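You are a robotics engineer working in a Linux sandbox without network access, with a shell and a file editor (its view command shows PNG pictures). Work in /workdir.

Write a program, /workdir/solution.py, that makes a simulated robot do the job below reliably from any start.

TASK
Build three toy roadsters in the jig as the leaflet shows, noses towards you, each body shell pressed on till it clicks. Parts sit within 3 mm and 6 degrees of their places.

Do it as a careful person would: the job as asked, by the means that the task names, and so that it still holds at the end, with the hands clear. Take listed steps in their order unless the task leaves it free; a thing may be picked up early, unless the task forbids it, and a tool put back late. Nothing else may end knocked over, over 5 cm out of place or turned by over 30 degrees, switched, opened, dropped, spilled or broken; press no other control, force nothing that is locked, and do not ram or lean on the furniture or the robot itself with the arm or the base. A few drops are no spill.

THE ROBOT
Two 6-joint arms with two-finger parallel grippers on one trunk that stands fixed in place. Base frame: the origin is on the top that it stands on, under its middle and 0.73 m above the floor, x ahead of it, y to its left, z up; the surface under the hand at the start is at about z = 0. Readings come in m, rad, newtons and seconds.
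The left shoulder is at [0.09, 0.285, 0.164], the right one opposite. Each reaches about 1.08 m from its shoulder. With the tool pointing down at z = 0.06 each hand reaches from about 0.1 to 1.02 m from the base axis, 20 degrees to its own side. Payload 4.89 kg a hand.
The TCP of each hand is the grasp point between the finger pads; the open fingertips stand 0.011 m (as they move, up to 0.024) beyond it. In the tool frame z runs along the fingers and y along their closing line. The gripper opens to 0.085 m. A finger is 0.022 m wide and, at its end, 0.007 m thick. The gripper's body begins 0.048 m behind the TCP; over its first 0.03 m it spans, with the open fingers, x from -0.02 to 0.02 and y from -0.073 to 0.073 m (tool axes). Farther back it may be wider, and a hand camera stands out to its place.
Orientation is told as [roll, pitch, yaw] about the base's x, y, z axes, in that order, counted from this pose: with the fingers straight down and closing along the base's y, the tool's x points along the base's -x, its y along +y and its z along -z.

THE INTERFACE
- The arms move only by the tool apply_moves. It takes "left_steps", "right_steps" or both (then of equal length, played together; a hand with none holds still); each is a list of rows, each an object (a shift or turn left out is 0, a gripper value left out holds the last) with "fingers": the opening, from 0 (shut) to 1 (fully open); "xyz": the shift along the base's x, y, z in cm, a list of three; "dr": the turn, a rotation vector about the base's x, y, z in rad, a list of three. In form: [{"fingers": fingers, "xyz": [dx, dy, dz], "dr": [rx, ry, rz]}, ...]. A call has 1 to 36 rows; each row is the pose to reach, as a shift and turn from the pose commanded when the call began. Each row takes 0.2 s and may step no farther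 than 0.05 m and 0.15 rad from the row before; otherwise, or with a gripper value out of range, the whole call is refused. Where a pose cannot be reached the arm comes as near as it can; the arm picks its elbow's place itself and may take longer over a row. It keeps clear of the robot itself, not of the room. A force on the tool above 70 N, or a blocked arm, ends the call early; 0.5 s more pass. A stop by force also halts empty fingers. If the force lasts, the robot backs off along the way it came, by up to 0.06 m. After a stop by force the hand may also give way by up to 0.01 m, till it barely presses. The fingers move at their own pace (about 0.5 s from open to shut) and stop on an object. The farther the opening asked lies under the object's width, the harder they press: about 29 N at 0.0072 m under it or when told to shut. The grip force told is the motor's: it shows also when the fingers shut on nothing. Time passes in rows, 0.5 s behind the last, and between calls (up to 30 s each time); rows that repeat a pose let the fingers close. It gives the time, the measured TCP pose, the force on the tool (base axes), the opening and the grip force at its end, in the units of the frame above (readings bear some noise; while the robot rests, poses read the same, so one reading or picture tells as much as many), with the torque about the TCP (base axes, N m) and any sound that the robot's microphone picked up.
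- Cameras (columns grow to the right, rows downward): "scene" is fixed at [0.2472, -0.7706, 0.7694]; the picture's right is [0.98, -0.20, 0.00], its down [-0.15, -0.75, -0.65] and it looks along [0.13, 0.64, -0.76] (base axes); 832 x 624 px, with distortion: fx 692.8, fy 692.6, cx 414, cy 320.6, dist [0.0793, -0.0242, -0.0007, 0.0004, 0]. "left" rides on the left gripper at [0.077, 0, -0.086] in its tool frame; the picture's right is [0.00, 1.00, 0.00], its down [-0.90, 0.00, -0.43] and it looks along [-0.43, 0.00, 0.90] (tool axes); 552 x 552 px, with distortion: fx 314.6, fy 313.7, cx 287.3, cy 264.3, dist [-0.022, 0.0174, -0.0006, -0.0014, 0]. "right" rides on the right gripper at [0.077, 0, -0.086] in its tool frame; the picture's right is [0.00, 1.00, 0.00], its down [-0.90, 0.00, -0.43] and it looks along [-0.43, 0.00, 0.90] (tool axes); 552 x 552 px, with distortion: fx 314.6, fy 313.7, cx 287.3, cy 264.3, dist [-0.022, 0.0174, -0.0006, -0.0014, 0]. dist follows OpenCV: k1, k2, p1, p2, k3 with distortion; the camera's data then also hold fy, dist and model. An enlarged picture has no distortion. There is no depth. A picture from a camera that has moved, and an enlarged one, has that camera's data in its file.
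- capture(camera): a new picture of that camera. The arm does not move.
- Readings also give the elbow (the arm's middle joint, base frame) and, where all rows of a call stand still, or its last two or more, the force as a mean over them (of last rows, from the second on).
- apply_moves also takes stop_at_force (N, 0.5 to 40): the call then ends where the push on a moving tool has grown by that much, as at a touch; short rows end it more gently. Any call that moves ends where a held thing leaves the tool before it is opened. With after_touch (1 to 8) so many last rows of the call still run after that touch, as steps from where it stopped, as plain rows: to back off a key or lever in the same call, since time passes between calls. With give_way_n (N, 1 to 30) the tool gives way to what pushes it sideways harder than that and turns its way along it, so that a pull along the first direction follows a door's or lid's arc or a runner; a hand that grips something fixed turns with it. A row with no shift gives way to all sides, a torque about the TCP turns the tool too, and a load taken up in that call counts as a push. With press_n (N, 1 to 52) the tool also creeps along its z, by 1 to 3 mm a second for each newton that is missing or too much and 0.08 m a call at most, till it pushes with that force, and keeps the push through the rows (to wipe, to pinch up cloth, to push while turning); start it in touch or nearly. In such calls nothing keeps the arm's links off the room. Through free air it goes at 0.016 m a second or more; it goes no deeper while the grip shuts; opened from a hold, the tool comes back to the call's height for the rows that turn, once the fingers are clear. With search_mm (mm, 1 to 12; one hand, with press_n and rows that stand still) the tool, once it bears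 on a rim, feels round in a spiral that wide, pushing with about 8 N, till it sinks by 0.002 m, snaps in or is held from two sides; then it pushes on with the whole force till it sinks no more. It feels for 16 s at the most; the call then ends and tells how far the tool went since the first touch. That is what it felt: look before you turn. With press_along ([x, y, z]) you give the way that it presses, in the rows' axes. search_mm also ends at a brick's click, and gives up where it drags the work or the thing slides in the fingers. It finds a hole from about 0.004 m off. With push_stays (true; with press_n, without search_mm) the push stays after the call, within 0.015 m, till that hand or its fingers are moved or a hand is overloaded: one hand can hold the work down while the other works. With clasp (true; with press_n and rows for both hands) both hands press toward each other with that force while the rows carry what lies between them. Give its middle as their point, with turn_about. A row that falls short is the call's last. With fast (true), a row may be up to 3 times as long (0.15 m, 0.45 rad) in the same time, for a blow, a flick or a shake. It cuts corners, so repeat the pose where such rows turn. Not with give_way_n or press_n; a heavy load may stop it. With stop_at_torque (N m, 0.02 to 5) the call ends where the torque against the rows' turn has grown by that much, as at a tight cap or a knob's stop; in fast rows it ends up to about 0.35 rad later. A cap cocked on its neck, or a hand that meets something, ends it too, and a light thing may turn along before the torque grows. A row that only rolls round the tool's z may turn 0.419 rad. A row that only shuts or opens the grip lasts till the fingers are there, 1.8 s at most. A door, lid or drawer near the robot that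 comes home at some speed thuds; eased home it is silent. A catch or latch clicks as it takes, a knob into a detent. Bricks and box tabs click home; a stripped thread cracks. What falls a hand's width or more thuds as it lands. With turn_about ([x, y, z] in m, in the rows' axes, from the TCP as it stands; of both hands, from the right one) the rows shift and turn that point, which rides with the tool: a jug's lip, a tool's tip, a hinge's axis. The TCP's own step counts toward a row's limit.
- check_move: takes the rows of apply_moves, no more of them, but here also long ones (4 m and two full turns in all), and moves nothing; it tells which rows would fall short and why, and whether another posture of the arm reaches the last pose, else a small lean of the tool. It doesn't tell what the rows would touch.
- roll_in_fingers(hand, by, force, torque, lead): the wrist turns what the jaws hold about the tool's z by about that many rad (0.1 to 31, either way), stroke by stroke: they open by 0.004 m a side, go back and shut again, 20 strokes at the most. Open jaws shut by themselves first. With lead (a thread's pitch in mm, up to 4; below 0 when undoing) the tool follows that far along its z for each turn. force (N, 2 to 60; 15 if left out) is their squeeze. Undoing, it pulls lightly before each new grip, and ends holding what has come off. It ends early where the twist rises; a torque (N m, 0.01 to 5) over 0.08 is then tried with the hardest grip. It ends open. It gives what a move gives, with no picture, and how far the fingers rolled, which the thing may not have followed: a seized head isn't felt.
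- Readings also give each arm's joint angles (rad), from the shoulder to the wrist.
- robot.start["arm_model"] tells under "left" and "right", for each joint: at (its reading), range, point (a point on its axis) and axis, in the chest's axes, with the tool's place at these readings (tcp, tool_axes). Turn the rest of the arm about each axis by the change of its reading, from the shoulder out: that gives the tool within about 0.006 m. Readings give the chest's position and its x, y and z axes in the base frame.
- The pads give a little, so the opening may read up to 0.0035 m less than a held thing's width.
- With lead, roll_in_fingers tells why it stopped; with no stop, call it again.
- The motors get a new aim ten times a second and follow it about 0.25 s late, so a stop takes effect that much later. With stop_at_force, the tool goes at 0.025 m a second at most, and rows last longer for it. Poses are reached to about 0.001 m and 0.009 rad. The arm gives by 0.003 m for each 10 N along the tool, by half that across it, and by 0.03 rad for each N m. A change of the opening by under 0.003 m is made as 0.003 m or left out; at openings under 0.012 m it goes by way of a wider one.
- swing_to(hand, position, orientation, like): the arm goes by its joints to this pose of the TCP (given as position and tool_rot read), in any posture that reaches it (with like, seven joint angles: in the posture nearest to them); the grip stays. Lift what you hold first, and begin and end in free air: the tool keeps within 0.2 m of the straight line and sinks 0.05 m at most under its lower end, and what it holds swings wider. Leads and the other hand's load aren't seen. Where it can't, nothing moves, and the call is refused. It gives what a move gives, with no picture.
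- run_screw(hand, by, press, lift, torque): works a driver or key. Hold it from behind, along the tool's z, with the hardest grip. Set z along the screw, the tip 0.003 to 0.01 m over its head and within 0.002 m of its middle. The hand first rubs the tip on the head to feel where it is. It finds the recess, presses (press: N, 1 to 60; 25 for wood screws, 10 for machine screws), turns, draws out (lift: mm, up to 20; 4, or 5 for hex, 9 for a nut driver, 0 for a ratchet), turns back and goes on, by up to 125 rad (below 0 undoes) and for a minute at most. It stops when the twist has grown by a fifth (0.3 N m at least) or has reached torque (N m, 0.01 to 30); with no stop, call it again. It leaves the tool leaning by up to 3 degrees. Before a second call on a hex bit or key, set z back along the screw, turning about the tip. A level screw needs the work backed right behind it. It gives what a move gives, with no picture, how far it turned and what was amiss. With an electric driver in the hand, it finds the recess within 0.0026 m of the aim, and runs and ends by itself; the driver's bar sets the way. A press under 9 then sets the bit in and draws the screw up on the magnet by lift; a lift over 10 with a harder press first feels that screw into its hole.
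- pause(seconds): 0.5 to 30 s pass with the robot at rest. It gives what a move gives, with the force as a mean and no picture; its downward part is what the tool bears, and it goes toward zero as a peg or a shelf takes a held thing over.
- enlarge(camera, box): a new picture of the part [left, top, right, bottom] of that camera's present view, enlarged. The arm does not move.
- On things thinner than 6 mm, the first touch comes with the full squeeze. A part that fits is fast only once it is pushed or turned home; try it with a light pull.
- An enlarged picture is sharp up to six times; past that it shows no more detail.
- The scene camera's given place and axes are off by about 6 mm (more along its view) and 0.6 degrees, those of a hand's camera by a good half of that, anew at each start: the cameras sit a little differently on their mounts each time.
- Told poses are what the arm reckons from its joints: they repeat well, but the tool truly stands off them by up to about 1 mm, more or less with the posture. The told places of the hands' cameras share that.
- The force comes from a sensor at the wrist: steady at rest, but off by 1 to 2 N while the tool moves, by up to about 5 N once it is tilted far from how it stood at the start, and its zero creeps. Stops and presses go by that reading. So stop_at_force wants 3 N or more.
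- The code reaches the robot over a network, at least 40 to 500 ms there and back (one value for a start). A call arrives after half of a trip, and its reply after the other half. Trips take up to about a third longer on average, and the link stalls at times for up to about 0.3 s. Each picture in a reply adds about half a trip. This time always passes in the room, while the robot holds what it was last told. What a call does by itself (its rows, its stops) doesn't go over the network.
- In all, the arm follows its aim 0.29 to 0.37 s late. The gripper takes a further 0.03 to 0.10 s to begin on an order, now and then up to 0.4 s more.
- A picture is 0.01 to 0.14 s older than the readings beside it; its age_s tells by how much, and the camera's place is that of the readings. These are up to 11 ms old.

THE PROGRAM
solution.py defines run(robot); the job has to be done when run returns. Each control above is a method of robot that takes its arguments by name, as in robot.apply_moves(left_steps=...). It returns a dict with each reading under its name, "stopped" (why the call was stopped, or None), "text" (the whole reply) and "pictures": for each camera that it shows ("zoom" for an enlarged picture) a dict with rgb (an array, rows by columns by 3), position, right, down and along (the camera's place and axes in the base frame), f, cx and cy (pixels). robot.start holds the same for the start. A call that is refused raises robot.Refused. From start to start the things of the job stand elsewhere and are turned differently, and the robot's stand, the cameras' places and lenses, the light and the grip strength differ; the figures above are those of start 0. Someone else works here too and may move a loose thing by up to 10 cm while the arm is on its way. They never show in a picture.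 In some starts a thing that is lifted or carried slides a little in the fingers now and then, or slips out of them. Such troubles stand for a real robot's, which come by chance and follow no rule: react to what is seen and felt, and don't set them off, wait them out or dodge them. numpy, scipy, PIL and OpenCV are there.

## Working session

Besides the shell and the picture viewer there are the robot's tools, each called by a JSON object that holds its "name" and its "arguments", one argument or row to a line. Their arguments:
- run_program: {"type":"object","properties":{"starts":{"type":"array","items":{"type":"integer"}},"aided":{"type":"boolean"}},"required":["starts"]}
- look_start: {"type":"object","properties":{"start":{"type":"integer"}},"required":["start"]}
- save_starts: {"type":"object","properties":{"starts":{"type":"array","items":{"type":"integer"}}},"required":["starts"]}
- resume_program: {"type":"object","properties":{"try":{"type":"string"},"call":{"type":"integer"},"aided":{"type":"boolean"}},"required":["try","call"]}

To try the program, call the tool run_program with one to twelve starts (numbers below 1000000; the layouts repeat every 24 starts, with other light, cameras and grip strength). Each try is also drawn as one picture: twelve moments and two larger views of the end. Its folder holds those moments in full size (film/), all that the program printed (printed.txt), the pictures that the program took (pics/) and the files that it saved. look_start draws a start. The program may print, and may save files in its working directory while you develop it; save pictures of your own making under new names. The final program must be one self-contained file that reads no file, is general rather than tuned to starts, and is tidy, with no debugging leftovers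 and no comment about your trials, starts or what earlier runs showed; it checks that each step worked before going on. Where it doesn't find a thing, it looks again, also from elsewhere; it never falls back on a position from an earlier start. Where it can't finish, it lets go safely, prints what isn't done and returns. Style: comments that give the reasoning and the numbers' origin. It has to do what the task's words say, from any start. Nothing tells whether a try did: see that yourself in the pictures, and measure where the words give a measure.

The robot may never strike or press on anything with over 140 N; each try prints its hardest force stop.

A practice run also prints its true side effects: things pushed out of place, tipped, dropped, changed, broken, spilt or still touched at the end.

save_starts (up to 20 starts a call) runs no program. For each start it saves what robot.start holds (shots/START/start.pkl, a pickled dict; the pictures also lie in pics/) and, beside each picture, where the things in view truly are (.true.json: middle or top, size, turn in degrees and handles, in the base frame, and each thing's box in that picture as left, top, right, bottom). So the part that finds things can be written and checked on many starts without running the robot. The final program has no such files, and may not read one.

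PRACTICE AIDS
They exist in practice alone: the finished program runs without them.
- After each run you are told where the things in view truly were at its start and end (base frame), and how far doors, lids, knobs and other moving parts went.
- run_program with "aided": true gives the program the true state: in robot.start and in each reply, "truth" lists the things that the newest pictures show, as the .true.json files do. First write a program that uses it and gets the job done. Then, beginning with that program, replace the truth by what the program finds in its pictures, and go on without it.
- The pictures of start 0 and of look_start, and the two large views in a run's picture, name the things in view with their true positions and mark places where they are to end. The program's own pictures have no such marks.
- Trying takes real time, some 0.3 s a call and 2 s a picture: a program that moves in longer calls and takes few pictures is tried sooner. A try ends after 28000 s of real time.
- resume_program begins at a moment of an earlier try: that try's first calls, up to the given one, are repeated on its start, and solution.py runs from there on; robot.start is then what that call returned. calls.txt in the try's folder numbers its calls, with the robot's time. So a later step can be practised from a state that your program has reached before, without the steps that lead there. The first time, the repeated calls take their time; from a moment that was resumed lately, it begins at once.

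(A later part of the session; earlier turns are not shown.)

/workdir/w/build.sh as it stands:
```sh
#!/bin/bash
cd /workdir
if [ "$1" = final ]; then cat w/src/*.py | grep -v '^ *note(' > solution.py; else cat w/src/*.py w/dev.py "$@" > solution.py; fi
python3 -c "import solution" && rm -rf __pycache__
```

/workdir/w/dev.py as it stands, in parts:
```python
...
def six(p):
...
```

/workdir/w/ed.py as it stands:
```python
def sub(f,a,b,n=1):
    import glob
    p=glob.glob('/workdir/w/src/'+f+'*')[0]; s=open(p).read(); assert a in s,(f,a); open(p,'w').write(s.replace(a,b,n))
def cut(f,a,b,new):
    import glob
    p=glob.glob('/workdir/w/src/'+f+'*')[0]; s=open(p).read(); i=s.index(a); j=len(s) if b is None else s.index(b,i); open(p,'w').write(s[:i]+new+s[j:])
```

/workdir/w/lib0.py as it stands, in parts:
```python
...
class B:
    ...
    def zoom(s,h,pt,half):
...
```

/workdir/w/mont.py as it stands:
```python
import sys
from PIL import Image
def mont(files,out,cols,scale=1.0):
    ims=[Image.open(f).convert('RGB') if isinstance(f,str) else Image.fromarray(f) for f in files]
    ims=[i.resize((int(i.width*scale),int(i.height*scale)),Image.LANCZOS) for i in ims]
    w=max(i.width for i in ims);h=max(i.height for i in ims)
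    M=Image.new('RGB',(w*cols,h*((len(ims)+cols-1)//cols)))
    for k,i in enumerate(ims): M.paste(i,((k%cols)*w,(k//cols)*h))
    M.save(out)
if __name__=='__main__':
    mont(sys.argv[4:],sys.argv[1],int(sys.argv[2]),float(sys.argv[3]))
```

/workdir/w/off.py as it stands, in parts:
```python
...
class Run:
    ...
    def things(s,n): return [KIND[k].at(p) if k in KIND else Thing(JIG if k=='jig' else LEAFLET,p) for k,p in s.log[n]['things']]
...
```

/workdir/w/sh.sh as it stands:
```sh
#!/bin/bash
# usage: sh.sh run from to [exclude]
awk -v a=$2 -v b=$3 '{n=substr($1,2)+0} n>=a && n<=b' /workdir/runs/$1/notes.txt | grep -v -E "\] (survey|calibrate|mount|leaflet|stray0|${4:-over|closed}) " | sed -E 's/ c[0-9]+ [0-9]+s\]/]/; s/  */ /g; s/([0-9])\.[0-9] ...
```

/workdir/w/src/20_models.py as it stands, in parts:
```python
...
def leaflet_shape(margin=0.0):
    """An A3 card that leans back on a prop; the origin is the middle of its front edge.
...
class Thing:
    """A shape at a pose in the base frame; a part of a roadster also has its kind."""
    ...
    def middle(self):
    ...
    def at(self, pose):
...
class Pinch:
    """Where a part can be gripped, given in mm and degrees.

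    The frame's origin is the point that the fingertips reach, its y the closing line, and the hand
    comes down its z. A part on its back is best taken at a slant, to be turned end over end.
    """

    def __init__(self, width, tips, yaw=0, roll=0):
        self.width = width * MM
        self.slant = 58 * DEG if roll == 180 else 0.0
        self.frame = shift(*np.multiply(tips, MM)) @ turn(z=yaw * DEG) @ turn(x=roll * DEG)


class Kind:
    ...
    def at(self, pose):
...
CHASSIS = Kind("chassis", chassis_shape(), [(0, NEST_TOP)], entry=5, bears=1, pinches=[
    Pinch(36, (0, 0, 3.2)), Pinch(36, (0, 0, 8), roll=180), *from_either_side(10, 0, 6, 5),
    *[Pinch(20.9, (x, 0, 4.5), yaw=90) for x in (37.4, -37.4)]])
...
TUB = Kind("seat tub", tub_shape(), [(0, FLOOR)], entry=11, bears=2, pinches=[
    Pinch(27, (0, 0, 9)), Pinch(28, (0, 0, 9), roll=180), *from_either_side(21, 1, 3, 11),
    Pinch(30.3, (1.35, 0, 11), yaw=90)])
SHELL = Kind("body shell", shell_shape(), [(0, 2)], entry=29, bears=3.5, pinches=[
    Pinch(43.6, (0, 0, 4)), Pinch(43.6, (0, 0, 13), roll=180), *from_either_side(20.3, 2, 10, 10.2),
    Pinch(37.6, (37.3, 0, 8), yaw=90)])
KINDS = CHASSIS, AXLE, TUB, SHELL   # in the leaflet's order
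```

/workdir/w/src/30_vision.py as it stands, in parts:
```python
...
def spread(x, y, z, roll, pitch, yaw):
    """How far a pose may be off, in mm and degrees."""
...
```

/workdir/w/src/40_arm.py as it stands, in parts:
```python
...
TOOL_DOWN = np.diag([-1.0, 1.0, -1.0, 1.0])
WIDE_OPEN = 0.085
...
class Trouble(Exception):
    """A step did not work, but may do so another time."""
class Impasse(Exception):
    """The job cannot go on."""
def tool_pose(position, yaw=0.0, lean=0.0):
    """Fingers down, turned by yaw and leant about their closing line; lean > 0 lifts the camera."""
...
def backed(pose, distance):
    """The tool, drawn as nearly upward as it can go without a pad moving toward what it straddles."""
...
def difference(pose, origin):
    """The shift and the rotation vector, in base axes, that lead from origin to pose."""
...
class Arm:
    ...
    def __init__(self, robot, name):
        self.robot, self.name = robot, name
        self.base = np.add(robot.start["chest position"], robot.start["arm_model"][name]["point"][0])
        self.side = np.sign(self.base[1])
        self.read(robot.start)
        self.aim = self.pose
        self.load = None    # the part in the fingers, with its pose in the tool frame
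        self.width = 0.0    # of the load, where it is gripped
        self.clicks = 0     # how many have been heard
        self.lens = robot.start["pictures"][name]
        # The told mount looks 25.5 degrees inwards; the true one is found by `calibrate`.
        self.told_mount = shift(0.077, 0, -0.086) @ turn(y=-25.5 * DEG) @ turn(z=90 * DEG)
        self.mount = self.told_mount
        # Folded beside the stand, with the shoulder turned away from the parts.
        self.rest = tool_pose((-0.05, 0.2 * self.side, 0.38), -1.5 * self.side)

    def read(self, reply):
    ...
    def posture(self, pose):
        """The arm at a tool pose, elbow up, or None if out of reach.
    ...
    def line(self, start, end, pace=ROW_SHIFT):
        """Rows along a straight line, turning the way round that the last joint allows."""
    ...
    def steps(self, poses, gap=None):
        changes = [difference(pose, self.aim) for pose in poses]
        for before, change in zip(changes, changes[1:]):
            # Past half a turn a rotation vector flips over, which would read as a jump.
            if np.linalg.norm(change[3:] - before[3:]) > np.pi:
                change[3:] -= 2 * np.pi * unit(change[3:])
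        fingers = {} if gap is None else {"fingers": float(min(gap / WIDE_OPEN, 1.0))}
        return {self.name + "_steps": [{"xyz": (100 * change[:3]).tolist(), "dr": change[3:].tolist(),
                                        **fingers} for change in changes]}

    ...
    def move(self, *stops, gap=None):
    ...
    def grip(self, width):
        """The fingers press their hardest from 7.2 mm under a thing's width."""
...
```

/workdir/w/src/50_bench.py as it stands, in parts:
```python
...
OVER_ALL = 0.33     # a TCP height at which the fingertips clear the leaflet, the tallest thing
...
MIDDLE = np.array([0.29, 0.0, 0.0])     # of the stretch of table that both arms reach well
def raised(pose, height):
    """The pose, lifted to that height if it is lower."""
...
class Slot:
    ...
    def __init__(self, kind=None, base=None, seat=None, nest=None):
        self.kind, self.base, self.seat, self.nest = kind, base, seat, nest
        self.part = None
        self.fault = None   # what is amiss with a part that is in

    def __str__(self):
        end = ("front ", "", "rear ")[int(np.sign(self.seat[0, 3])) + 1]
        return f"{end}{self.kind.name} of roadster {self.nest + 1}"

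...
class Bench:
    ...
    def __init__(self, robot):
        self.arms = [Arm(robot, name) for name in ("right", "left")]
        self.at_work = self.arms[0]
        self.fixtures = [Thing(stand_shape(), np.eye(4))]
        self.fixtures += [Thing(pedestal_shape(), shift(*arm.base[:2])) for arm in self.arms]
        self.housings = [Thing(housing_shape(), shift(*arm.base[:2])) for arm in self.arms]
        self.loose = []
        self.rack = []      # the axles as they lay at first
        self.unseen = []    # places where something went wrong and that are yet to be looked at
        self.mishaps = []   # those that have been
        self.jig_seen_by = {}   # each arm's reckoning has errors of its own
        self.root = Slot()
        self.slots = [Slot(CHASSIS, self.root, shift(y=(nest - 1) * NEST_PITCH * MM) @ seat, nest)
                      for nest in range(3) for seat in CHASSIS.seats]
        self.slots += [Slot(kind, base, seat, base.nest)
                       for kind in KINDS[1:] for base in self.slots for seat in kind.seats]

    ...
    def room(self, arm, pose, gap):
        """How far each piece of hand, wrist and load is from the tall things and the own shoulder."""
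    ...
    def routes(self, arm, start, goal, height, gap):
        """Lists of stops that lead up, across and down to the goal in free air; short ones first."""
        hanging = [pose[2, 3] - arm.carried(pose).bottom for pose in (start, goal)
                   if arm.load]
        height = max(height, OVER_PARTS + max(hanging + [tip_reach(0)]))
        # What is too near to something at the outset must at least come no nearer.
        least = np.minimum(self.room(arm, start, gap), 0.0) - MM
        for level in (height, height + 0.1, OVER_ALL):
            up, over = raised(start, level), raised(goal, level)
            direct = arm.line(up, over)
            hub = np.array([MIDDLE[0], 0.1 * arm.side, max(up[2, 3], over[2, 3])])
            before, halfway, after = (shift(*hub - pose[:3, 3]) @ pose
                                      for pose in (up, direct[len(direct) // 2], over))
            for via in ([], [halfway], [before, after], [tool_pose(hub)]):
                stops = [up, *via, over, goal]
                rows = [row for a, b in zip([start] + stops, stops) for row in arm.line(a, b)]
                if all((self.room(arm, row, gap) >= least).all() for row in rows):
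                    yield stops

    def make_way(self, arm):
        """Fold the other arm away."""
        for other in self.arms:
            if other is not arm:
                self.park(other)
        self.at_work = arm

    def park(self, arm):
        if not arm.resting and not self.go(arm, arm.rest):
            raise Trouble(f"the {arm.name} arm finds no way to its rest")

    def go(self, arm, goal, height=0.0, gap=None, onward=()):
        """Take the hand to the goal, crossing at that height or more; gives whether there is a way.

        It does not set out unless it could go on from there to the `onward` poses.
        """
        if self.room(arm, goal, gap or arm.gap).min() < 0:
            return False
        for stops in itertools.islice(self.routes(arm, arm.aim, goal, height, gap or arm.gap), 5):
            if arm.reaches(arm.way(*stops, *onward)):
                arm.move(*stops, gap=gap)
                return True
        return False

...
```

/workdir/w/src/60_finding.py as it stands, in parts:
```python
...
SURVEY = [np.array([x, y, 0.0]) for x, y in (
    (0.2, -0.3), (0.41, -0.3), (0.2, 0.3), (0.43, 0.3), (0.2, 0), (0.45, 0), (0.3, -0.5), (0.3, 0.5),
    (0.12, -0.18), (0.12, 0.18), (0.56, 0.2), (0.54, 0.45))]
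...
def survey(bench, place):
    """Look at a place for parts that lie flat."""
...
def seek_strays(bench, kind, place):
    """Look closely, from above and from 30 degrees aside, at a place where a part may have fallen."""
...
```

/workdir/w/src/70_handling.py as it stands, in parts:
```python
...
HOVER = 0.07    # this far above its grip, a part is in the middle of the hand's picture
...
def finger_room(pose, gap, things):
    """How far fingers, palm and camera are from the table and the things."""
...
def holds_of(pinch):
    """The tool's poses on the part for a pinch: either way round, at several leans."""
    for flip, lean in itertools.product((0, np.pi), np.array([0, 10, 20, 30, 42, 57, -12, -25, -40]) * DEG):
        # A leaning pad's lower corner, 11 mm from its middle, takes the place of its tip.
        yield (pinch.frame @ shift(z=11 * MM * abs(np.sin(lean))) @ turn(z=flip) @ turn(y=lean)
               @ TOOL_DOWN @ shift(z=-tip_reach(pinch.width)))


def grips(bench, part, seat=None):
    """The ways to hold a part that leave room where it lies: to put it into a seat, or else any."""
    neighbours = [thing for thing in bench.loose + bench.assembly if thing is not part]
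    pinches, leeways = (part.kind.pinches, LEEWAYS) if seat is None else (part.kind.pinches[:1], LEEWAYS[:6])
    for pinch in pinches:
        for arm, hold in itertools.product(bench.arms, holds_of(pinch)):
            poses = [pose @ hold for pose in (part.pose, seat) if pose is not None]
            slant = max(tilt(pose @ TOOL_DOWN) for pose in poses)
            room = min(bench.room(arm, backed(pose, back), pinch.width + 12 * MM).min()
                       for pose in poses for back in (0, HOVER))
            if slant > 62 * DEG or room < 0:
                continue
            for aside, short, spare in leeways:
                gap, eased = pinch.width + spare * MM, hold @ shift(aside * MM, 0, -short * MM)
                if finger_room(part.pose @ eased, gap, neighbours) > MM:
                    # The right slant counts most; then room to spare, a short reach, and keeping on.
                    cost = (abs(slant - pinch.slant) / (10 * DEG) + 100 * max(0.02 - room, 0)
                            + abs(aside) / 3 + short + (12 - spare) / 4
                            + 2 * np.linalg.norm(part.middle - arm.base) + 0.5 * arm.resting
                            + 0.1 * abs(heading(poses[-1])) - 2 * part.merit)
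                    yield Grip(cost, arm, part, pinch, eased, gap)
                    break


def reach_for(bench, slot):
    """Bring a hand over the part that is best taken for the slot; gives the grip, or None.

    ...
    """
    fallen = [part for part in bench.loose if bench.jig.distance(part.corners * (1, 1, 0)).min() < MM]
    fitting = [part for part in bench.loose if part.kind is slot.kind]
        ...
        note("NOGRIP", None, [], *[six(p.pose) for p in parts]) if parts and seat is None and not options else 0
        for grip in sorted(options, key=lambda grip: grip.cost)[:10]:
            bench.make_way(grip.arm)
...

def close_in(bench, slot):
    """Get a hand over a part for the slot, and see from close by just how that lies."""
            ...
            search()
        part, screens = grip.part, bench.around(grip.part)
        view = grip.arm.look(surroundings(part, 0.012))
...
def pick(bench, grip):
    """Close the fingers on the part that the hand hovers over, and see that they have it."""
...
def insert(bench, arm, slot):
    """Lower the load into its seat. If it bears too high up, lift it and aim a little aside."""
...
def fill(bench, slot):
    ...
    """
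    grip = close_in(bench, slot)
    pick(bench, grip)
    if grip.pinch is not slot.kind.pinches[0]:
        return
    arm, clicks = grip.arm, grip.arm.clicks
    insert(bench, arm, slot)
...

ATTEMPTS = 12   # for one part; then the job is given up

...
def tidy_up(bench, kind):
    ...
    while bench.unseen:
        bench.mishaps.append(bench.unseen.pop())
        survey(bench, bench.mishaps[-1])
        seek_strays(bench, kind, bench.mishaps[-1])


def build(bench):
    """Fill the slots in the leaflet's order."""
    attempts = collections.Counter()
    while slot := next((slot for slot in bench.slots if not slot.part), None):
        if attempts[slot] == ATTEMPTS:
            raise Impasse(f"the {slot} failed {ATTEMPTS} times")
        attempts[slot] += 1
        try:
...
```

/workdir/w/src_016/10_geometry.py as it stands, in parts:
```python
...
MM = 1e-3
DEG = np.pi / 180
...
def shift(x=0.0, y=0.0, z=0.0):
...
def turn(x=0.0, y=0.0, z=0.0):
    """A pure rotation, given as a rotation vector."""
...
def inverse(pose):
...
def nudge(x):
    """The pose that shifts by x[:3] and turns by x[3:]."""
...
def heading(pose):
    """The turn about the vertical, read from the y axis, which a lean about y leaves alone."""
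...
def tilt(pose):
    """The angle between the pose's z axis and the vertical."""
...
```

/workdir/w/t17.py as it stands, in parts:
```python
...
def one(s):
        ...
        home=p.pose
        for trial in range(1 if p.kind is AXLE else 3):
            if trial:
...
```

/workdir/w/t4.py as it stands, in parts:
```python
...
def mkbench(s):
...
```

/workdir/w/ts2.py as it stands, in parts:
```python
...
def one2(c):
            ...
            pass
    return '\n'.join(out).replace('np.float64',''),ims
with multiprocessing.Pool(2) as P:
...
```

```bash
cd /workdir && n=$(grep SABOTAGE runs/017_start33/notes.txt | tail -1 | sed 's/^\[\([0-9]*\).*/\1/'); w/sh.sh 017_start33 $n $((n+30))
```

```text
[139] SABOTAGE tub [301 -83 88] 
[140] TROUBLE tub#1 the tub slipped out of the fingers 
[143] stray [0.77, 0.84] tub [301 -83 0] 0.77 [301 -83 24 -161 -51 -33] TRUE [305, -80, 13] y-144 t156
[144] grip left 0.78 pinch 1 [-46 0 173] 40.00 [301 -83 24 -161 -51 -33] 
[145] locate [0.94, 0.17] tub [301 -83 23 -160 -51 -33] [0 0 0 0 0 0] TRUE [305, -80, 13] y-144 t156
[147] laid [426 -33 24 -160 -51 -33] 156.26 hand 53.65 
[150] stray [0.81, 0] tub [430 -30 0] 0.75 [432 -28 22 -167 -54 -17] TRUE [434, -27, 11] y-144 t169
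[151] grip right -0.54 pinch 0 [0 0 0] 39.00 [347 -126 0 0 0 105] 
[152] locate [0.81, 0] tub [346 -125 0 0 0 105] [1 0 0 0 0 0] TRUE [347, -126, 13] y105 t0
[154] held [0.88]  27.30 TRUE [347, -125, 13] y105 t0
[155] held [0.85]  27.30 TRUE [282, -19, 68] y0 t0
[157] touch [0 0 0 0 0 0] [-0, 0, 5] False 27.30 
[158] seated [0.77, 0.85] tub#1 [0 0 0 0 0 0] TRUE [282, -18, 30] y0 t0
[159] grip right 0.17 pinch 0 [0 10 0] 39.00 [328 -389 0 0 0 -11] 
[160] locate [0.85] tub [328 -388 0 0 0 -12] [0 0 0 0 0 0] TRUE [328, -389, 13] y-12 t0
[162] held [0.83]  27.30 TRUE [328, -388, 13] y-12 t0
[163] held [0.82]  27.30 TRUE [281, 70, 69] y0 t0
[165] touch [0 0 3 0 0 0] [-0, 1, 2] True 27.30 
[166] held [0.84] SLID 0.43 [0 0 0 0 0 0] 0.84 [0 0 -2 0 0 0] 27.30 TRUE [281, 70, 66] y0 t0
[168] held [0.84]  27.30 TRUE [282, 70, 69] y0 t1
```

```bash
cd /workdir && awk '/^\[39 /{p=1} p' runs/017_start2/notes.txt | grep -v 'survey\|stray0\|over \|held\|touch' | sed -E 's/ c[0-9]+ [0-9]+s\]/]/' | cut -c1-200 | head -24; w/sh.sh 017_start33 171 200
```

```text
[39] stray [0.63, 0.74] chassis [156.1 148.8 0.0] 0.69 [249.3 329.3 -1.1 -0.3 -0.2 30.8] TRUE [248, 329, 7] y31 t0
[40] grip  right 0.76 pinch 0 [0.0 0.0 0.0] 48.00 [173.0 205.9 -1.2 1.9 1.6 26.4] 
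[41] locate [0.7] chassis [172.9 205.8 -0.5 1.4 0.7 26.6] [-0.1 0.0 0.7 -0.7 -0.7 0.2] TRUE [172, 205, 7] y26 t0
[42] closed  36.00 [0.2 -0.4 -0.2 0.1 0.1 0.0] [-0.6, 1.3, 1.3] 28.40 
[44] SABOTAGE  chassis [232.9 76.7 83.6] 
[45] TROUBLE  chassis of roadster 2 the chassis slipped out of the fingers 
[48] stray [0.73, 0.77] chassis [232.7 76.9 0.0] 0.63 [213.7 136.4 13.6 177.5 -6.6 -0.7] TRUE [213, 136, 7] y176 t180
[49] grip  right 1.04 pinch 0 [0.0 0.0 180.0] 48.00 [249.3 329.3 -1.1 -0.3 -0.2 30.8] 
[50] locate [0.67] chassis [248.5 328.8 -0.3 -0.3 0.2 31.0] [-0.9 -0.0 0.8 0.2 0.4 0.3] TRUE [248, 329, 7] y31 t0
[51] closed  36.00 [-0.2 0.1 0.2 0.1 0.1 0.1] [-0.1, 1.5, 0.0] 28.10 
[56] seated [0.72, 0.83] chassis of roadster 2 [0.2 -0.0 -0.1 -0.5 0.2 -0.2] jig [0.0 -0.2 -0.2 -0.0 -0.0 -0.0] TRUE [281, -30, 21] y0 t0
[57] grip  right 0.32 pinch 1 [0.0 57.0 -0.0] 48.00 [213.7 136.4 13.6 177.5 -6.6 -0.7] 
[58] locate [0.6, 0.0] chassis [213.9 136.5 12.5 179.7 -6.6 -5.3] [0.2 -0.2 1.1 2.1 -3.0 -0.2] TRUE [213, 136, 7] y176 t180
[59] closed  36.00 [0.0 0.3 -0.1 0.1 0.0 -0.1] [0.5, -0.6, 1.6] 28.00 
[60] laid  [219.6 210.4 47.6 95.9 -3.5 148.2] 65.80 hand 57.18 
[61] TROUBLE  chassis of roadster 3 the right arm finds no way to its rest 
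[62] TROUBLE  chassis of roadster 3 the right arm finds no way to its rest 
[63] TROUBLE  chassis of roadster 3 the right arm finds no way to its rest 
[64] TROUBLE  chassis of roadster 3 the right arm finds no way to its rest 
[65] TROUBLE  chassis of roadster 3 the right arm finds no way to its rest 
[66] TROUBLE  chassis of roadster 3 the right arm finds no way to its rest 
[67] TROUBLE  chassis of roadster 3 the right arm finds no way to its rest 
[68] TROUBLE  chassis of roadster 3 the right arm finds no way to its rest 
[69] TROUBLE  chassis of roadster 3 the right arm finds no way to its rest 
[171] seated [0, 0.86] tub#2 [0 0 0 0 0 0] TRUE [282, 70, 30] y0 t0
[172] grip left 0.90 pinch 1 [-64 0 168] 40.00 [432 -28 22 -167 -54 -17] 
[173] locate [0.99, 0] tub [432 -28 22 -166 -54 -16] [0 0 0 0 0 0] TRUE [434, -27, 11] y-144 t169
[175] laid [428 -31 22 -167 -54 -16] 168.53 hand 53.80 
[178] stray [0.83, 0] tub [430 -30 0] 0.75 [428 -31 22 -168 -54 -17] TRUE [431, -30, 11] y-144 t169
[179] grip left 0.92 pinch 1 [-64 0 168] 40.00 [428 -31 22 -168 -54 -17] 
[180] locate [0.99, 0] tub [429 -31 22 -167 -54 -16] [0 0 0 1 0 0] TRUE [431, -30, 11] y-144 t169
[182] laid [428 -31 23 -167 -54 -16] 168.67 hand 53.11 
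[185] stray [0.81, 0.79] tub [430 -30 0] 0.74 [428 -31 22 -168 -54 -16] TRUE [430, -30, 11] y-144 t169
[186] grip left 0.96 pinch 1 [-64 0 168] 40.00 [428 -31 22 -168 -54 -16] 
[187] locate [0.99, 0] tub [428 -31 22 -167 -54 -16] [0 0 0 1 0 0] TRUE [430, -30, 11] y-144 t169
[189] laid [428 -31 22 -167 -53 -16] 168.71 hand 53.17 
[192] stray [0.82, 0.79] tub [430 -30 0] 0.75 [429 -31 22 -167 -53 -16] TRUE [431, -30, 11] y-145 t169
[193] grip left 0.93 pinch 1 [-64 0 168] 40.00 [429 -31 22 -167 -53 -16] 
[194] locate [0.98, 0] tub [429 -31 22 -167 -53 -16] [0 0 0 0 0 0] TRUE [431, -30, 11] y-145 t169
[196] laid [428 -32 22 -167 -54 -16] 168.98 hand 53.11 
[199] stray [0, 0] tub [430 -30 0] 0.74 [428 -31 22 -168 -54 -17] TRUE [431, -30, 11] y-144 t169
[200] grip left 0.95 pinch 1 [-64 0 168] 40.00 [428 -31 22 -168 -54 -17] 
```

```bash
cd /workdir && tail -n 4 runs/017_start2/calls.txt | cut -c1-600; ls runs/017_start2; python3 - <<'E'
import sys; sys.path.insert(0,'w')
from mont import mont
import glob, numpy as np
from PIL import Image
ims=[]
for r in (2,22,16,25):
    f=sorted(glob.glob(f'runs/017_start{r}/film/*'))[-1] if r==2 else sorted(glob.glob(f'runs/017_start{r}/pics/*zoom.png'),key=lambda p:int(p.split('/')[-1].split('_')[0]))[-2 if r==22 else -1]
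    ims.append(np.array(Image.open(f).convert('RGB').resize((552,552))))
mont(ims,'w/a.png',2,1)
E
```

```text
151 452.9 s apply_moves
152 456.1 s apply_moves
153 458.5 s apply_moves
154 460.2 s apply_moves
calls.txt
film
film.png
log.pkl
notes.txt
pics
printed.txt
solution.py
```

View /workdir/w/a.png

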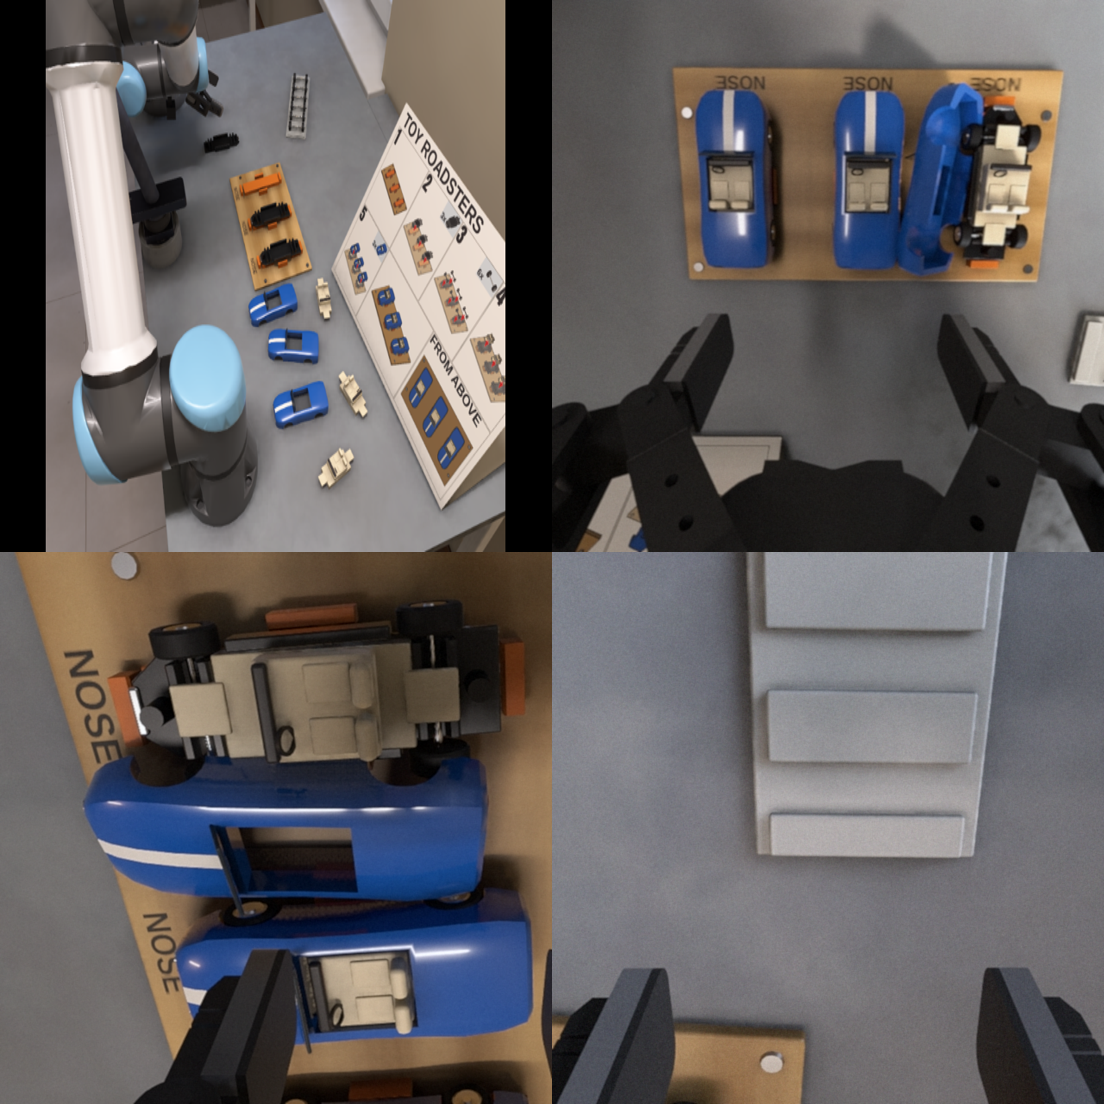

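```bash
cd /workdir && for d in runs/01[1-7]_*; do [ -f $d/notes.txt ] && echo "$(basename $d) picks $(grep -c '\] closed' $d/notes.txt) natural $(( $(grep -c 'slipped out' $d/notes.txt) - $(grep -c SABOTAGE $d/notes.txt) ))"; done | awk '{p+=$3; n+=$5; if($5>0) print} END{print NR, p, n}'; grep -h 'left the tool' runs/01[1-7]_*/notes.txt | sed 's/; the commanded.*one//' | cut -c1-170; for r in 16 25 22; do n=$(grep 'slipped out' runs/017_start$r/notes.txt | tail -1 | sed 's/^\[\([0-9]*\).*/\1/'); echo "== $r"; w/sh.sh 017_start$r $((n-1)) $((n+(r==25?34:13))); done
```

```text
016_start22 picks 6 natural 1
016_start4 picks 21 natural 1
017_start20 picks 25 natural 1
017_start22 picks 21 natural 1
017_start25 picks 23 natural 2
017_start33 picks 30 natural 1
28 541 7
[63 c159 495s] stop  right stopped in row 16 (right hand): the held thing left the tool 28.30 [287.4 109.2 84.3 19.4 -0.3 178.0] 
[186 c391 946s] stop  left stopped in row 9 (left hand): the held thing left the tool 34.80 [219.3 -189.4 84.1 18.1 0.3 176.9] 
[144 c306 658s] stop  right stopped in row 19 (right hand): the held thing left the tool 22.90 [388.3 -29.2 93.5 -18.4 -20.2 -81.9] 
[191 c404 1078s] stop  left stopped in row 2 (left hand): the held thing left the tool 12.00 [297.1 42.8 94.8 27.3 53.9 3.2] 
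[90 c205 514s] stop  left stopped in row 6 (left hand): the held thing left the tool 37.60 [348.4 292.6 82.7 -0.1 -0.4 88.2] 
[186 c405 973s] stop  left stopped in row 14 (left hand): the held thing left the tool 34.30 [269.7 -160.0 85.0 38.6 -0.8 171.7] 
[89 c196 455s] stop  left stopped in row 16 (left hand): the held thing left the tool 38.50 [320.5 75.5 82.5 0.2 0.0 2.6] 
== 16
[200] SABOTAGE shell [291 57 85] 
[201] TROUBLE shell#3 the shell slipped out of the fingers 
[204] stray [0.72, 0.75] shell [291 57 0] 0.70 [269 25 16 26 -1 -5] TRUE [269, 18, 29] y-6 t28
[205] grip left -0.09 pinch 4 [39 0 175] 49.60 [269 25 16 26 -1 -5] 
[206] locate [0.81, 0.63] shell [270 25 16 27 -1 -5] [0 0 0 0 0 0] TRUE [269, 18, 29] y-6 t28
[207] TROUBLE shell#3 the fingers met something beside the shell 
[210] stray [0.77, 0.73] shell [306 14 0] 0.73 [269 24 15 26 -1 -5] TRUE [268, 18, 29] y-5 t27
[211] grip left -0.18 pinch 4 [39 0 175] 49.60 [269 24 15 26 -1 -5] 
[212] locate [0.81, 0.69] shell [269 24 16 27 -1 -5] [0 0 0 0 0 0] TRUE [268, 18, 29] y-5 t27
[213] TROUBLE shell#3 the fingers met something beside the shell 
== 25
[195] SABOTAGE shell [277 -75 86] 
[196] TROUBLE shell#2 the shell slipped out of the fingers 
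[199] stray [0.75, 0.69] shell [277 -75 0] 0.75 [271 -105 31 -55 -10 1] TRUE [268, -94, 39] y-6 t57
[200] grip right 3.63 pinch 3 [0 0 0] 25.30 [271 -79 32 -114 -3 1] 
[201] locate [0.75, 0] shell [271 -78 34 -115 -2 2] [0 -1 0 -1 0 0] TRUE [270, -66, 27] y-176 t115
[202] TROUBLE shell#2 the fingers met something beside the shell 
[205] stray [0.75, 0.72] shell [271 -32 0] 0.76 [271 -105 31 -55 -10 1] TRUE [268, -94, 39] y-6 t57
[206] grip right 3.68 pinch 3 [0 0 0] 25.30 [272 -79 32 -113 -3 1] 
[207] locate [0.75, 0.52] shell [271 -78 34 -114 -2 2] [0 -1 0 -1 0 1] TRUE [270, -66, 27] y-176 t115
[208] TROUBLE shell#2 the fingers met something beside the shell 
[211] stray [0.77, 0] shell [271 -32 0] 0.76 [271 -105 31 -56 -10 1] TRUE [268, -94, 39] y-6 t57
[212] grip right 3.65 pinch 3 [0 0 0] 25.30 [272 -79 32 -113 -3 1] 
[213] locate [0.75, 0.43] shell [271 -78 34 -114 -2 2] [0 -2 0 0 0 1] TRUE [270, -66, 27] y-176 t114
[214] TROUBLE shell#2 the fingers met something beside the shell 
[217] stray [0.76, 0] shell [271 -32 0] 0.74 [271 -105 31 -56 -10 1] TRUE [268, -94, 39] y-6 t57
[218] grip right 3.56 pinch 3 [0 0 0] 25.30 [272 -79 32 -112 -3 1] 
[219] locate [0.77, 0.49] shell [271 -78 34 -114 -2 2] [0 -2 0 -1 0 1] TRUE [270, -66, 27] y-176 t114
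[220] TROUBLE shell#2 the fingers met something beside the shell 
[223] stray [0.76, 0] shell [271 -34 0] 0.76 [271 -105 31 -56 -10 1] TRUE [268, -93, 39] y-6 t57
[224] grip right 3.58 pinch 3 [0 0 0] 25.30 [272 -79 32 -112 -3 1] 
[225] locate [0.77, 0.39] shell [271 -78 34 -114 -2 2] [-1 -2 0 -1 0 1] TRUE [270, -66, 27] y-176 t114
[227] laid [460 0 14 -15 34 -128] 29.78 hand 60.22 
[230] stray [0.73, 0.83] shell [460 0 0] 0.77 [463 -3 0 0 0 -132] TRUE [464, -2, 15] y-133 t0
== 22
[191] stop left stopped in row 2 (left hand): the held thing left the tool; the commanded pose is now the measured one 12.00 [297 42 94 27 53 3] 
[192] TROUBLE shell#3 the shell slipped out of the fingers 
[195] stray [0.71, 0.66] shell [297 42 0] 0.67 [280 -68 16 0 0 -1] TRUE [281, -69, 31] y0 t0
[196] NOGRIP [285 72 37 136 -7 -8] 
[197] NOGRIP [285 72 37 136 -7 -8] 
[199] NOGRIP [285 72 37 136 -7 -8] 
[200] NOGRIP [285 72 37 136 -7 -8] 
[202] NOGRIP [285 72 37 136 -7 -8] 
[203] NOGRIP [285 72 37 136 -7 -8] 
[205] NOGRIP [285 72 37 136 -7 -8] 
```

```bash
cd /workdir && w/sh.sh 017_start25 231 266 'over|closed|held|touch|press|heard'; grep -E '^\[(229|232|233|234|235|243|244|245|246|247|248|249|250) .*survey' runs/017_start25/notes.txt
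```

```text
[231] grip right -0.29 pinch 0 [0 0 0] 55.60 [463 -3 0 0 0 -132] 
[232] locate [0.86, 0] shell [463 -3 0 0 0 -132] [0 0 0 0 0 0] TRUE [464, -2, 15] y-133 t0
[240] seated [0.85, 0.75] shell#2 [0 0 0 0 0 0] TRUE [281, -30, 31] y1 t0
[246] grip left 0.33 pinch 0 [0 0 0] 55.60 [353 165 0 0 0 -86] 
[247] locate [0, 0.22] shell [355 166 -6 -9 0 -87] [-1 2 -6 -5 -6 -1] TRUE [281, -30, 31] y1 t0
[248] TROUBLE shell#3 the shell is not where it was seen 
[251] stray [0.62, 0] shell [352 165 0] 
[257] grip left 0.28 pinch 0 [0 0 0] 55.60 [353 165 0 0 0 -85] 
[258] locate [0.23, 0.24] shell [356 168 2 1 8 -87] [-2 3 2 -4 7 -2] TRUE [281, -30, 31] y1 t0
[259] TROUBLE shell#3 the shell is not where it was seen 
[262] stray [0, 0] shell [353 165 0] 
[243 c543 1415s] survey   
[244 c546 1422s] survey   
[245 c551 1435s] survey  hell0.51 
[249 c559 1451s] survey   
```

```bash
cd /workdir && cat > w/t18.py <<'E'
exec(open('/workdir/w/t4.py').read().split("if __name__=='__main__':\n  rng")[0])
b=mkbench(2); b.fixtures.append(Thing(leaflet_shape(8),shift(.4245,-.3846)@turn(z=7.3*DEG)))
def P(v): return nudge(np.array(v)*([MM]*3+[DEG]*3))
hold=list(holds_of(CHASSIS.pinches[1]))[5]
arm=b.arms[0]; a=P([213.9,136.5,12.5,179.7,-6.6,-5.3])@hold; g=P([219.6,210.4,47.6,95.9,-3.5,148.2])@hold
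for name,p in (('pick',a),('lay',g),('backed',backed(g,.05)),('up',raised(g,.18)),('up2',raised(g,.33))):
    print(name,six(p@TOOL_DOWN),arm.posture(p) and arm.posture(p).yaw,np.round(b.room(arm,p,.085)/MM),len(list(b.routes(arm,p,arm.rest,0,.085))))
s=backed(g,.05); hub=np.array([.29,-.1,.38])
for goal in (tool_pose(hub),shift(*hub-s[:3,3])@s,tool_pose((.29,.1,.2),arm.posture(s).yaw)):
    print([ (round(b.room(arm,r,.085).min()/MM),int(b.room(arm,r,.085).argmin())) for r in arm.line(s,goal)])
E
python3 w/t18.py
```

```text
pick [234.17 135.06  25.24   2.01  60.35  -3.92] -0.07330747802662058 [157. 163. 182.   4. 126. 188.  81.  74. 136. 150.] 9
lay [198.95 211.88  59.72  -2.03 -57.16  -3.79] -0.07199097296939105 [ 67.  74.  58.  44.  42. 107.  32.  18.  59. 118.] 0
backed [198.95 211.85 109.72  -2.03 -57.16  -3.79] -0.0719909729693915 [ 67.  74.  58.  44.  42. 107.  42.  49.  59. 118.] 0
up [198.95 211.88 180.    -2.03 -57.16  -3.79] -0.07199097296939105 [ 67.  74.  58.  44.  42. 107.  42.  49.  59. 118.] 0
up2 [198.95 211.88 330.    -2.03 -57.16  -3.79] -0.07199097296939105 [115.  74. 142. 142. 104. 117.  42.  49.  84. 144.] 0
[(10, 6), (-22, 6), (-25, 6), (-3, 6), (19, 6), (41, 6), (64, 6), (88, 6), (112, 6), (138, 6)]
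[(12, 6), (-19, 6), (-49, 6), (-57, 6), (-51, 6), (-32, 6), (-10, 3), (-1, 3), (8, 3), (17, 3)]
[(28, 6), (14, 6), (0, 6), (25, 6), (57, 6), (90, 6), (121, 1), (143, 1)]
```

```bash
cd /workdir && python3 - <<'E'
import sys; sys.path.insert(0,'w')
from ed import *
# routes and retracing
cut('50','        for level in (height, height + 0.1, OVER_ALL):','    def make_way','''        for side, level in itertools.product((arm.side, -arm.side), (height, height + 0.1, OVER_ALL)):
            up, over = raised(start, level), raised(goal, level)
            direct = arm.line(up, over)
            # Over the jig there is room to turn the hand.
            hub = np.array([MIDDLE[0], 0.1 * side, max(up[2, 3], over[2, 3])])
            before, halfway, after = (shift(*hub - pose[:3, 3]) @ pose
                                      for pose in (up, direct[len(direct) // 2], over))
            for via in ([], [halfway], [before, after], [tool_pose(hub)]):
                stops = [up, *via, over, goal]
                rows = [row for a, b in zip([start] + stops, stops) for row in arm.line(a, b)]
                if all((self.room(arm, row, gap) >= least).all() for row in rows):
                    yield stops

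''')
sub('50','''        if not arm.resting and not self.go(arm, arm.rest):
            raise Trouble(f"the {arm.name} arm finds no way to its rest")
''','''        """Fold an arm away; out of a tight corner, it first goes back the way it came."""
        while not (arm.resting or self.go(arm, arm.rest)):
            if not arm.trail:
                raise Trouble(f"the {arm.name} arm finds no way to its rest")
            stop = arm.trail.pop()
            arm.move(raised(arm.aim, stop[2, 3]), stop)
''')
sub('50','''                arm.move(*stops, gap=gap)
''','''                arm.trail = []
                arm.move(*stops, gap=gap)
                arm.trail = stops[:-2]
''')
sub('40','''        self.load = None    # the part''','''        self.trail = []     # the stops on its last way across the table
        self.load = None    # the part''')
sub('40','float(min(gap / WIDE_OPEN, 1.0))','float(np.clip(gap / WIDE_OPEN, 0.0, 1.0))')
# searches that carry on, and grips that are not repeated
sub('50','''        self.mishaps = []   # those that have been
''','')
sub('50','''        self.fault = None   # what is amiss with a part that is in
''','''        self.fault = None   # what is amiss with a part that is in
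        self.attempts = 0
        self.searched = 0   # how many places have been searched since a part for it was last in hand
        self.tried = []     # the grips that have been tried for it
''')
cut('70','def close_in(','        part, screens = grip.part','''def search_on(bench, slot):
    """Look at one more place: first all over the table for parts that lie flat, then for any."""
    nests = [other.pose[:3, 3] * (1, 1, 0) for other in bench.slots if other.kind is CHASSIS]
    searches = [functools.partial(survey, bench, place) for place in SURVEY]
    searches += [functools.partial(seek_strays, bench, slot.kind, place) for place in nests + SURVEY]
    if slot.searched == len(searches):
        raise Impasse(f"no {slot.kind.name} is to be found within reach")
    slot.searched += 1
    searches[slot.searched - 1]()


def close_in(bench, slot):
    """Get a hand over a part for the slot, and see from close by just how that lies."""
    for _ in range(4):
        while (grip := reach_for(bench, slot)) is None:
            search_on(bench, slot)
''')
sub('70','''    grip = close_in(bench, slot)
    pick(bench, grip)
''','''    grip = close_in(bench, slot)
    slot.tried.append(grip.part.pose @ grip.hold)
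    pick(bench, grip)
    slot.searched = 0
''')
sub('50','# the grips that have been tried for it',"# the tool's poses in the grips that have been tried for it")
sub('70','''    fallen = [part for part in bench.loose if bench.jig''','''    def cost(grip):
        """A grip that has been tried, and has left the part where it was, gives way to others."""
        changes = [difference(grip.part.pose @ grip.hold, pose) for pose in slot.tried]
        return grip.cost + 3 * sum((np.abs(change) < spread(6, 6, 6, 6, 6, 6)).all() for change in changes)

    fallen = [part for part in bench.loose if bench.jig''')
sub('70','sorted(options, key=lambda grip: grip.cost)','sorted(options, key=cost)')
sub('70','''        bench.mishaps.append(bench.unseen.pop())
        survey(bench, bench.mishaps[-1])
        seek_strays(bench, kind, bench.mishaps[-1])
''','''        place = bench.unseen.pop()
        survey(bench, place)
        seek_strays(bench, kind, place)
''')
sub('70','''    attempts = collections.Counter()
''','')
sub('70','if attempts[slot] == ATTEMPTS','if slot.attempts == ATTEMPTS')
sub('70','attempts[slot] += 1','slot.attempts += 1')
sub('70','ATTEMPTS = 12   #','ATTEMPTS = 16   #')
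# righting lean counts on the part
sub('70','''            if slant > 62 * DEG or room < 0:
                continue
''','''            if slant > 62 * DEG or room < 0:
                continue
            if pinch.slant:
                slant = tilt(inverse(pinch.frame) @ hold @ TOOL_DOWN)
''')
# wall pinches of the shell
sub('20','''    Pinch(37.6, (37.3, 0, 8), yaw=90)])''','''    Pinch(37.6, (37.3, 0, 8), yaw=90), *[Pinch(6.1, (2, y, 13)) for y in (18, -18)],
    *[Pinch(3, (0, y, 10), roll=180) for y in (20, -20)]])''')
E
python3 w/t18.py | cut -c1-200 | head -5; cat > w/t19.py <<'E'
exec(open('/workdir/w/t4.py').read().split("if __name__=='__main__':\n  rng")[0])
def P(v): return nudge(np.array(v)*([MM]*3+[DEG]*3))
for r,n,v in (('017_start22',195,[285,72,37,136,-7,-8]),('017_start16',204,[269,25,16,26,-1,-5]),('017_start25',199,[271,-78,34,-115,-2,2]),('017_start33',150,None)):
    R=Run(r); b=mkbench(int(r.split('start')[1])%24); T=R.things(n)
    b.loose=T[1:]; p=SHELL.at(P(v)) if v else T[0]
    print(r,[(round(g.cost,1),g.arm.name[0],p.kind.pinches.index(g.pinch),round(tilt(inverse(g.pinch.frame)@g.hold@TOOL_DOWN)/DEG),round(g.gap/MM)) for g in sorted(grips(b,p),key=lambda g:g.cost)[:12]])
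E
python3 w/t19.py | sed 's/np.float64//g'
```

```text
pick [234.17 135.06  25.24   2.01  60.35  -3.92] -0.07330747802662058 [157. 163. 182.   4. 126. 188.  81.  74. 136. 150.] 18
lay [198.95 211.88  59.72  -2.03 -57.16  -3.79] -0.07199097296939105 [ 67.  74.  58.  44.  42. 107.  32.  18.  59. 118.] 0
backed [198.95 211.85 109.72  -2.03 -57.16  -3.79] -0.0719909729693915 [ 67.  74.  58.  44.  42. 107.  42.  49.  59. 118.] 0
up [198.95 211.88 180.    -2.03 -57.16  -3.79] -0.07199097296939105 [ 67.  74.  58.  44.  42. 107.  42.  49.  59. 118.] 0
up2 [198.95 211.88 330.    -2.03 -57.16  -3.79] -0.07199097296939105 [115.  74. 142. 142. 104. 117.  42.  49.  84. 144.] 0
017_start22 [((2.5), 'l', 7, 42, 15), ((3.0), 'l', 7, 40, 15), ((3.2), 'r', 7, 42, 15), ((3.3), 'r', 7, 40, 15), ((3.7), 'l', 7, 30, 15), ((3.9), 'r', 7, 30, 15), ((4.2), 'r', 7, 42, 15), ((4.4), 'r', 7, 40, 15), ((4.5), 'l', 7, 25, 15), ((4.7), 'l', 7, 20, 15), ((4.7), 'r', 7, 25, 15), ((4.9), 'r', 7, 20, 15)]
017_start16 [((1.2), 'l', 4, 25, 50), ((1.3), 'r', 4, 25, 50), ((1.5), 'l', 4, 30, 50), ((1.6), 'r', 4, 30, 50), ((1.7), 'l', 4, 20, 50), ((1.8), 'r', 4, 20, 50), ((2.5), 'l', 4, 40, 50), ((2.5), 'l', 4, 12, 50), ((2.6), 'r', 4, 40, 50), ((2.6), 'r', 4, 12, 50), ((2.7), 'l', 4, 42, 50), ((2.7), 'l', 4, 10, 50)]
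017_start25 [((5.1), 'r', 3, 0, 25), ((5.3), 'r', 3, 10, 25), ((5.3), 'l', 3, 0, 25), ((5.4), 'r', 3, 0, 25), ((5.5), 'l', 3, 10, 25), ((5.6), 'r', 3, 10, 25), ((5.7), 'l', 3, 0, 25), ((5.7), 'r', 3, 12, 25), ((5.8), 'l', 3, 10, 25), ((5.9), 'l', 3, 12, 25), ((8.4), 'r', 3, 20, 25), ((8.6), 'l', 3, 20, 25)]
017_start33 [((2.7), 'l', 1, 57, 40), ((2.8), 'r', 1, 42, 40), ((2.9), 'l', 1, 42, 40), ((3.1), 'l', 1, 42, 40), ((4.0), 'r', 1, 30, 40), ((4.1), 'l', 1, 30, 40), ((4.3), 'l', 1, 30, 40), ((4.5), 'r', 1, 25, 40), ((4.6), 'l', 1, 25, 40), ((4.8), 'l', 1, 25, 40), ((4.8), 'l', 1, 40, 40), ((5.0), 'r', 1, 20, 40)]
```

```bash
cd /workdir && python3 - <<'E'
import sys; sys.path.insert(0,'w')
from ed import *
sub('50','''        for side, level in itertools.product((arm.side, -arm.side), (height, height + 0.1, OVER_ALL)):
''','''        # Over the jig, or just beyond it, there is room to turn the hand.
        hubs = MIDDLE + [(0, 0.1 * arm.side, 0), (0.1, 0.05, 0)]
        for (x, y, _), level in itertools.product(hubs, (height, height + 0.1, OVER_ALL)):
''')
sub('50','''            # Over the jig there is room to turn the hand.
            hub = np.array([MIDDLE[0], 0.1 * side, max''','''            hub = np.array([x, y, max''')
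sub('20','''    comes down its z. A part on its back is best taken at a slant, to be turned end over end.
    """

    def __init__(self, width, tips, yaw=0, roll=0):
        self.width = width * MM
''','''    comes down its z. A part on its back is best taken at a slant, to be turned end over end. A snug
    pinch has a finger in the shell's cockpit, where it can neither lean nor go aside.
    """

    def __init__(self, width, tips, yaw=0, roll=0, snug=False):
        self.width, self.snug = width * MM, snug
''')
sub('20','''    Pinch(37.6, (37.3, 0, 8), yaw=90), *[Pinch(6.1, (2, y, 13)) for y in (18, -18)],
''','''    Pinch(37.6, (37.3, 0, 8), yaw=90, snug=True), *[Pinch(6.1, (2, y, 13), snug=True) for y in (18, -18)],
''')
sub('70','''    for flip, lean in itertools.product((0, np.pi), np.array([0, 10, 20, 30, 42, 57, -12, -25, -40]) * DEG):
''','''    leans = (0,) if pinch.snug else (0, 10, 20, 30, 42, 57, -12, -25, -40)
    for flip, lean in itertools.product((0, np.pi), np.multiply(leans, DEG)):
''')
sub('70','''                if finger_room(part.pose @ eased, gap, neighbours) > MM:
''','''                if not (aside and pinch.snug) and finger_room(part.pose @ eased, gap, neighbours) > MM:
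''')
E
python3 w/t18.py | cut -c1-200 | head -3; python3 w/t19.py | sed 's/np.float64//g' | sed -n 2p; python3 w/t17.py | head -1; w/build.sh
```

```text
pick [234.17 135.06  25.24   2.01  60.35  -3.92] -0.07330747802662058 [157. 163. 182.   4. 126. 188.  81.  74. 136. 150.] 18
lay [198.95 211.88  59.72  -2.03 -57.16  -3.79] -0.07199097296939105 [ 67.  74.  58.  44.  42. 107.  32.  18.  59. 118.] 3
backed [198.95 211.85 109.72  -2.03 -57.16  -3.79] -0.0719909729693915 [ 67.  74.  58.  44.  42. 107.  42.  49.  59. 118.] 3
017_start16 [((3.6), 'l', 5, 0, 18), ((3.6), 'r', 5, 0, 18), ((3.7), 'l', 4, 0, 50), ((3.7), 'l', 4, 0, 50), ((3.8), 'r', 4, 0, 50), ((3.8), 'r', 4, 0, 50), ((3.9), 'l', 5, 0, 18), ((3.9), 'r', 5, 0, 18)]
Counter({(0, 'direct'): 344, (1, 'direct'): 201, (1, 'interim'): 7, (1, 'NONE'): 5, (0, 'interim'): 3})
```

```bash
cd /workdir && sed -i 's/1 if p.kind is AXLE else 3/1 if p.kind is AXLE else 9/' w/t17.py && python3 w/t17.py | sed 's/array//'
```

```text
Counter({(1, 'direct'): 823, (0, 'direct'): 344, (1, 'interim'): 38, (1, 'NONE'): 5, (0, 'interim'): 3})
(1, 'NONE', 1, 'body shell', ([ 109., -286.,    2.]))
(1, 'NONE', 1, 'body shell', ([ 151., -314.,  -11.]))
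(1, 'NONE', 13, 'body shell', ([ 120., -295.,    0.]))
(1, 'NONE', 13, 'body shell', ([ 142., -315.,    0.]))
(1, 'NONE', 14, 'seat tub', ([ 154., -499.,   20.]))
(0, 'interim', 16, 'chassis', ([152., 324.,   0.]))
(0, 'interim', 17, 'seat tub', ([ 128., -289.,   -7.]))
(0, 'interim', 20, 'seat tub', ([ 118., -301.,  -33.]))
```

```bash
cd /workdir && cat > w/t20.py <<'E'
exec(open('/workdir/w/t4.py').read().split("if __name__=='__main__':\n  rng")[0])
for s,k,(x,y,a) in ((1,SHELL,(109,-286,2)),(1,SHELL,(151,-314,-11)),(13,SHELL,(120,-295,0)),(13,SHELL,(142,-315,0)),(14,TUB,(154,-499,20))):
    b=mkbench(s); p=k.at(shift(x*MM,y*MM)@turn(z=a*DEG))
    b.loose.remove(min([q for q in b.loose if q.kind is k and np.linalg.norm(q.middle-p.middle)<.105],key=lambda q:abs(heading(q.pose)-a*DEG)))
    print(s,k.name,[np.round(q.middle[:2]/MM) for q in b.loose if np.linalg.norm(q.middle-p.middle)<.15])
    extra=[Pinch(44.5,(x,0,4)) for x in(38,-38)] if k is SHELL else [Pinch(28,(x,0,2)) for x in(22,-22)]+[Pinch(14,(x,0,3)) for x in(38,-38)]
    k.pinches+=extra
    print('   ',[(round(g.cost,1),g.arm.name[0],p.kind.pinches.index(g.pinch)) for g in sorted(grips(b,p),key=lambda g:g.cost)[:4]])
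    del k.pinches[-len(extra):]
    r=[(round(min(b.room(arm,backed(p.pose@h,back),.055).min() for back in(0,HOVER))/MM),arm.name,round(tilt(p.pose@h@TOOL_DOWN)/DEG),int(b.room(arm,p.pose@h,.055).argmin())) for arm in b.arms for h in holds_of(k.pinches[0])]
    print('   ',sorted(r)[::-1][:3])
E
python3 w/t20.py | sed 's/np.float64//g;s/array//g'
```

```text
1 body shell [([ 254., -263.]), ([ 197., -378.])]
    [((6.2), 'l', 9), ((6.4), 'l', 9), ((7.6), 'l', 9), ((8.0), 'r', 9)]
    [(-1, 'left', 57, 5), (-8, 'right', 57, 1), (-14, 'left', 42, 5)]
1 body shell [([ 119., -215.]), ([ 254., -263.])]
    [((6.9), 'l', 9), ((8.1), 'l', 9), ((9.9), 'r', 9), ((11.6), 'l', 9)]
    [(-9, 'right', 57, 9), (-9, 'left', 57, 9), (-12, 'left', 40, 8)]
13 body shell [([ 266., -261.])]
    [((7.6), 'l', 9), ((7.8), 'r', 9), ((11.2), 'l', 9)]
    [(-9, 'right', 57, 9), (-9, 'left', 57, 9), (-9, 'left', 42, 9)]
13 body shell [([ 266., -261.])]
    [((3.8), 'l', 9), ((4.4), 'l', 9), ((5.5), 'r', 9), ((5.8), 'l', 9)]
    [(-13, 'right', 57, 9), (-13, 'left', 57, 9), (-16, 'left', 40, 8)]
14 seat tub []
    [((4.7), 'l', 7), ((5.7), 'r', 7), ((6.0), 'l', 5), ((6.1), 'l', 7)]
    [(-10, 'right', 57, 8), (-10, 'left', 57, 8), (-12, 'left', 42, 8)]
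```

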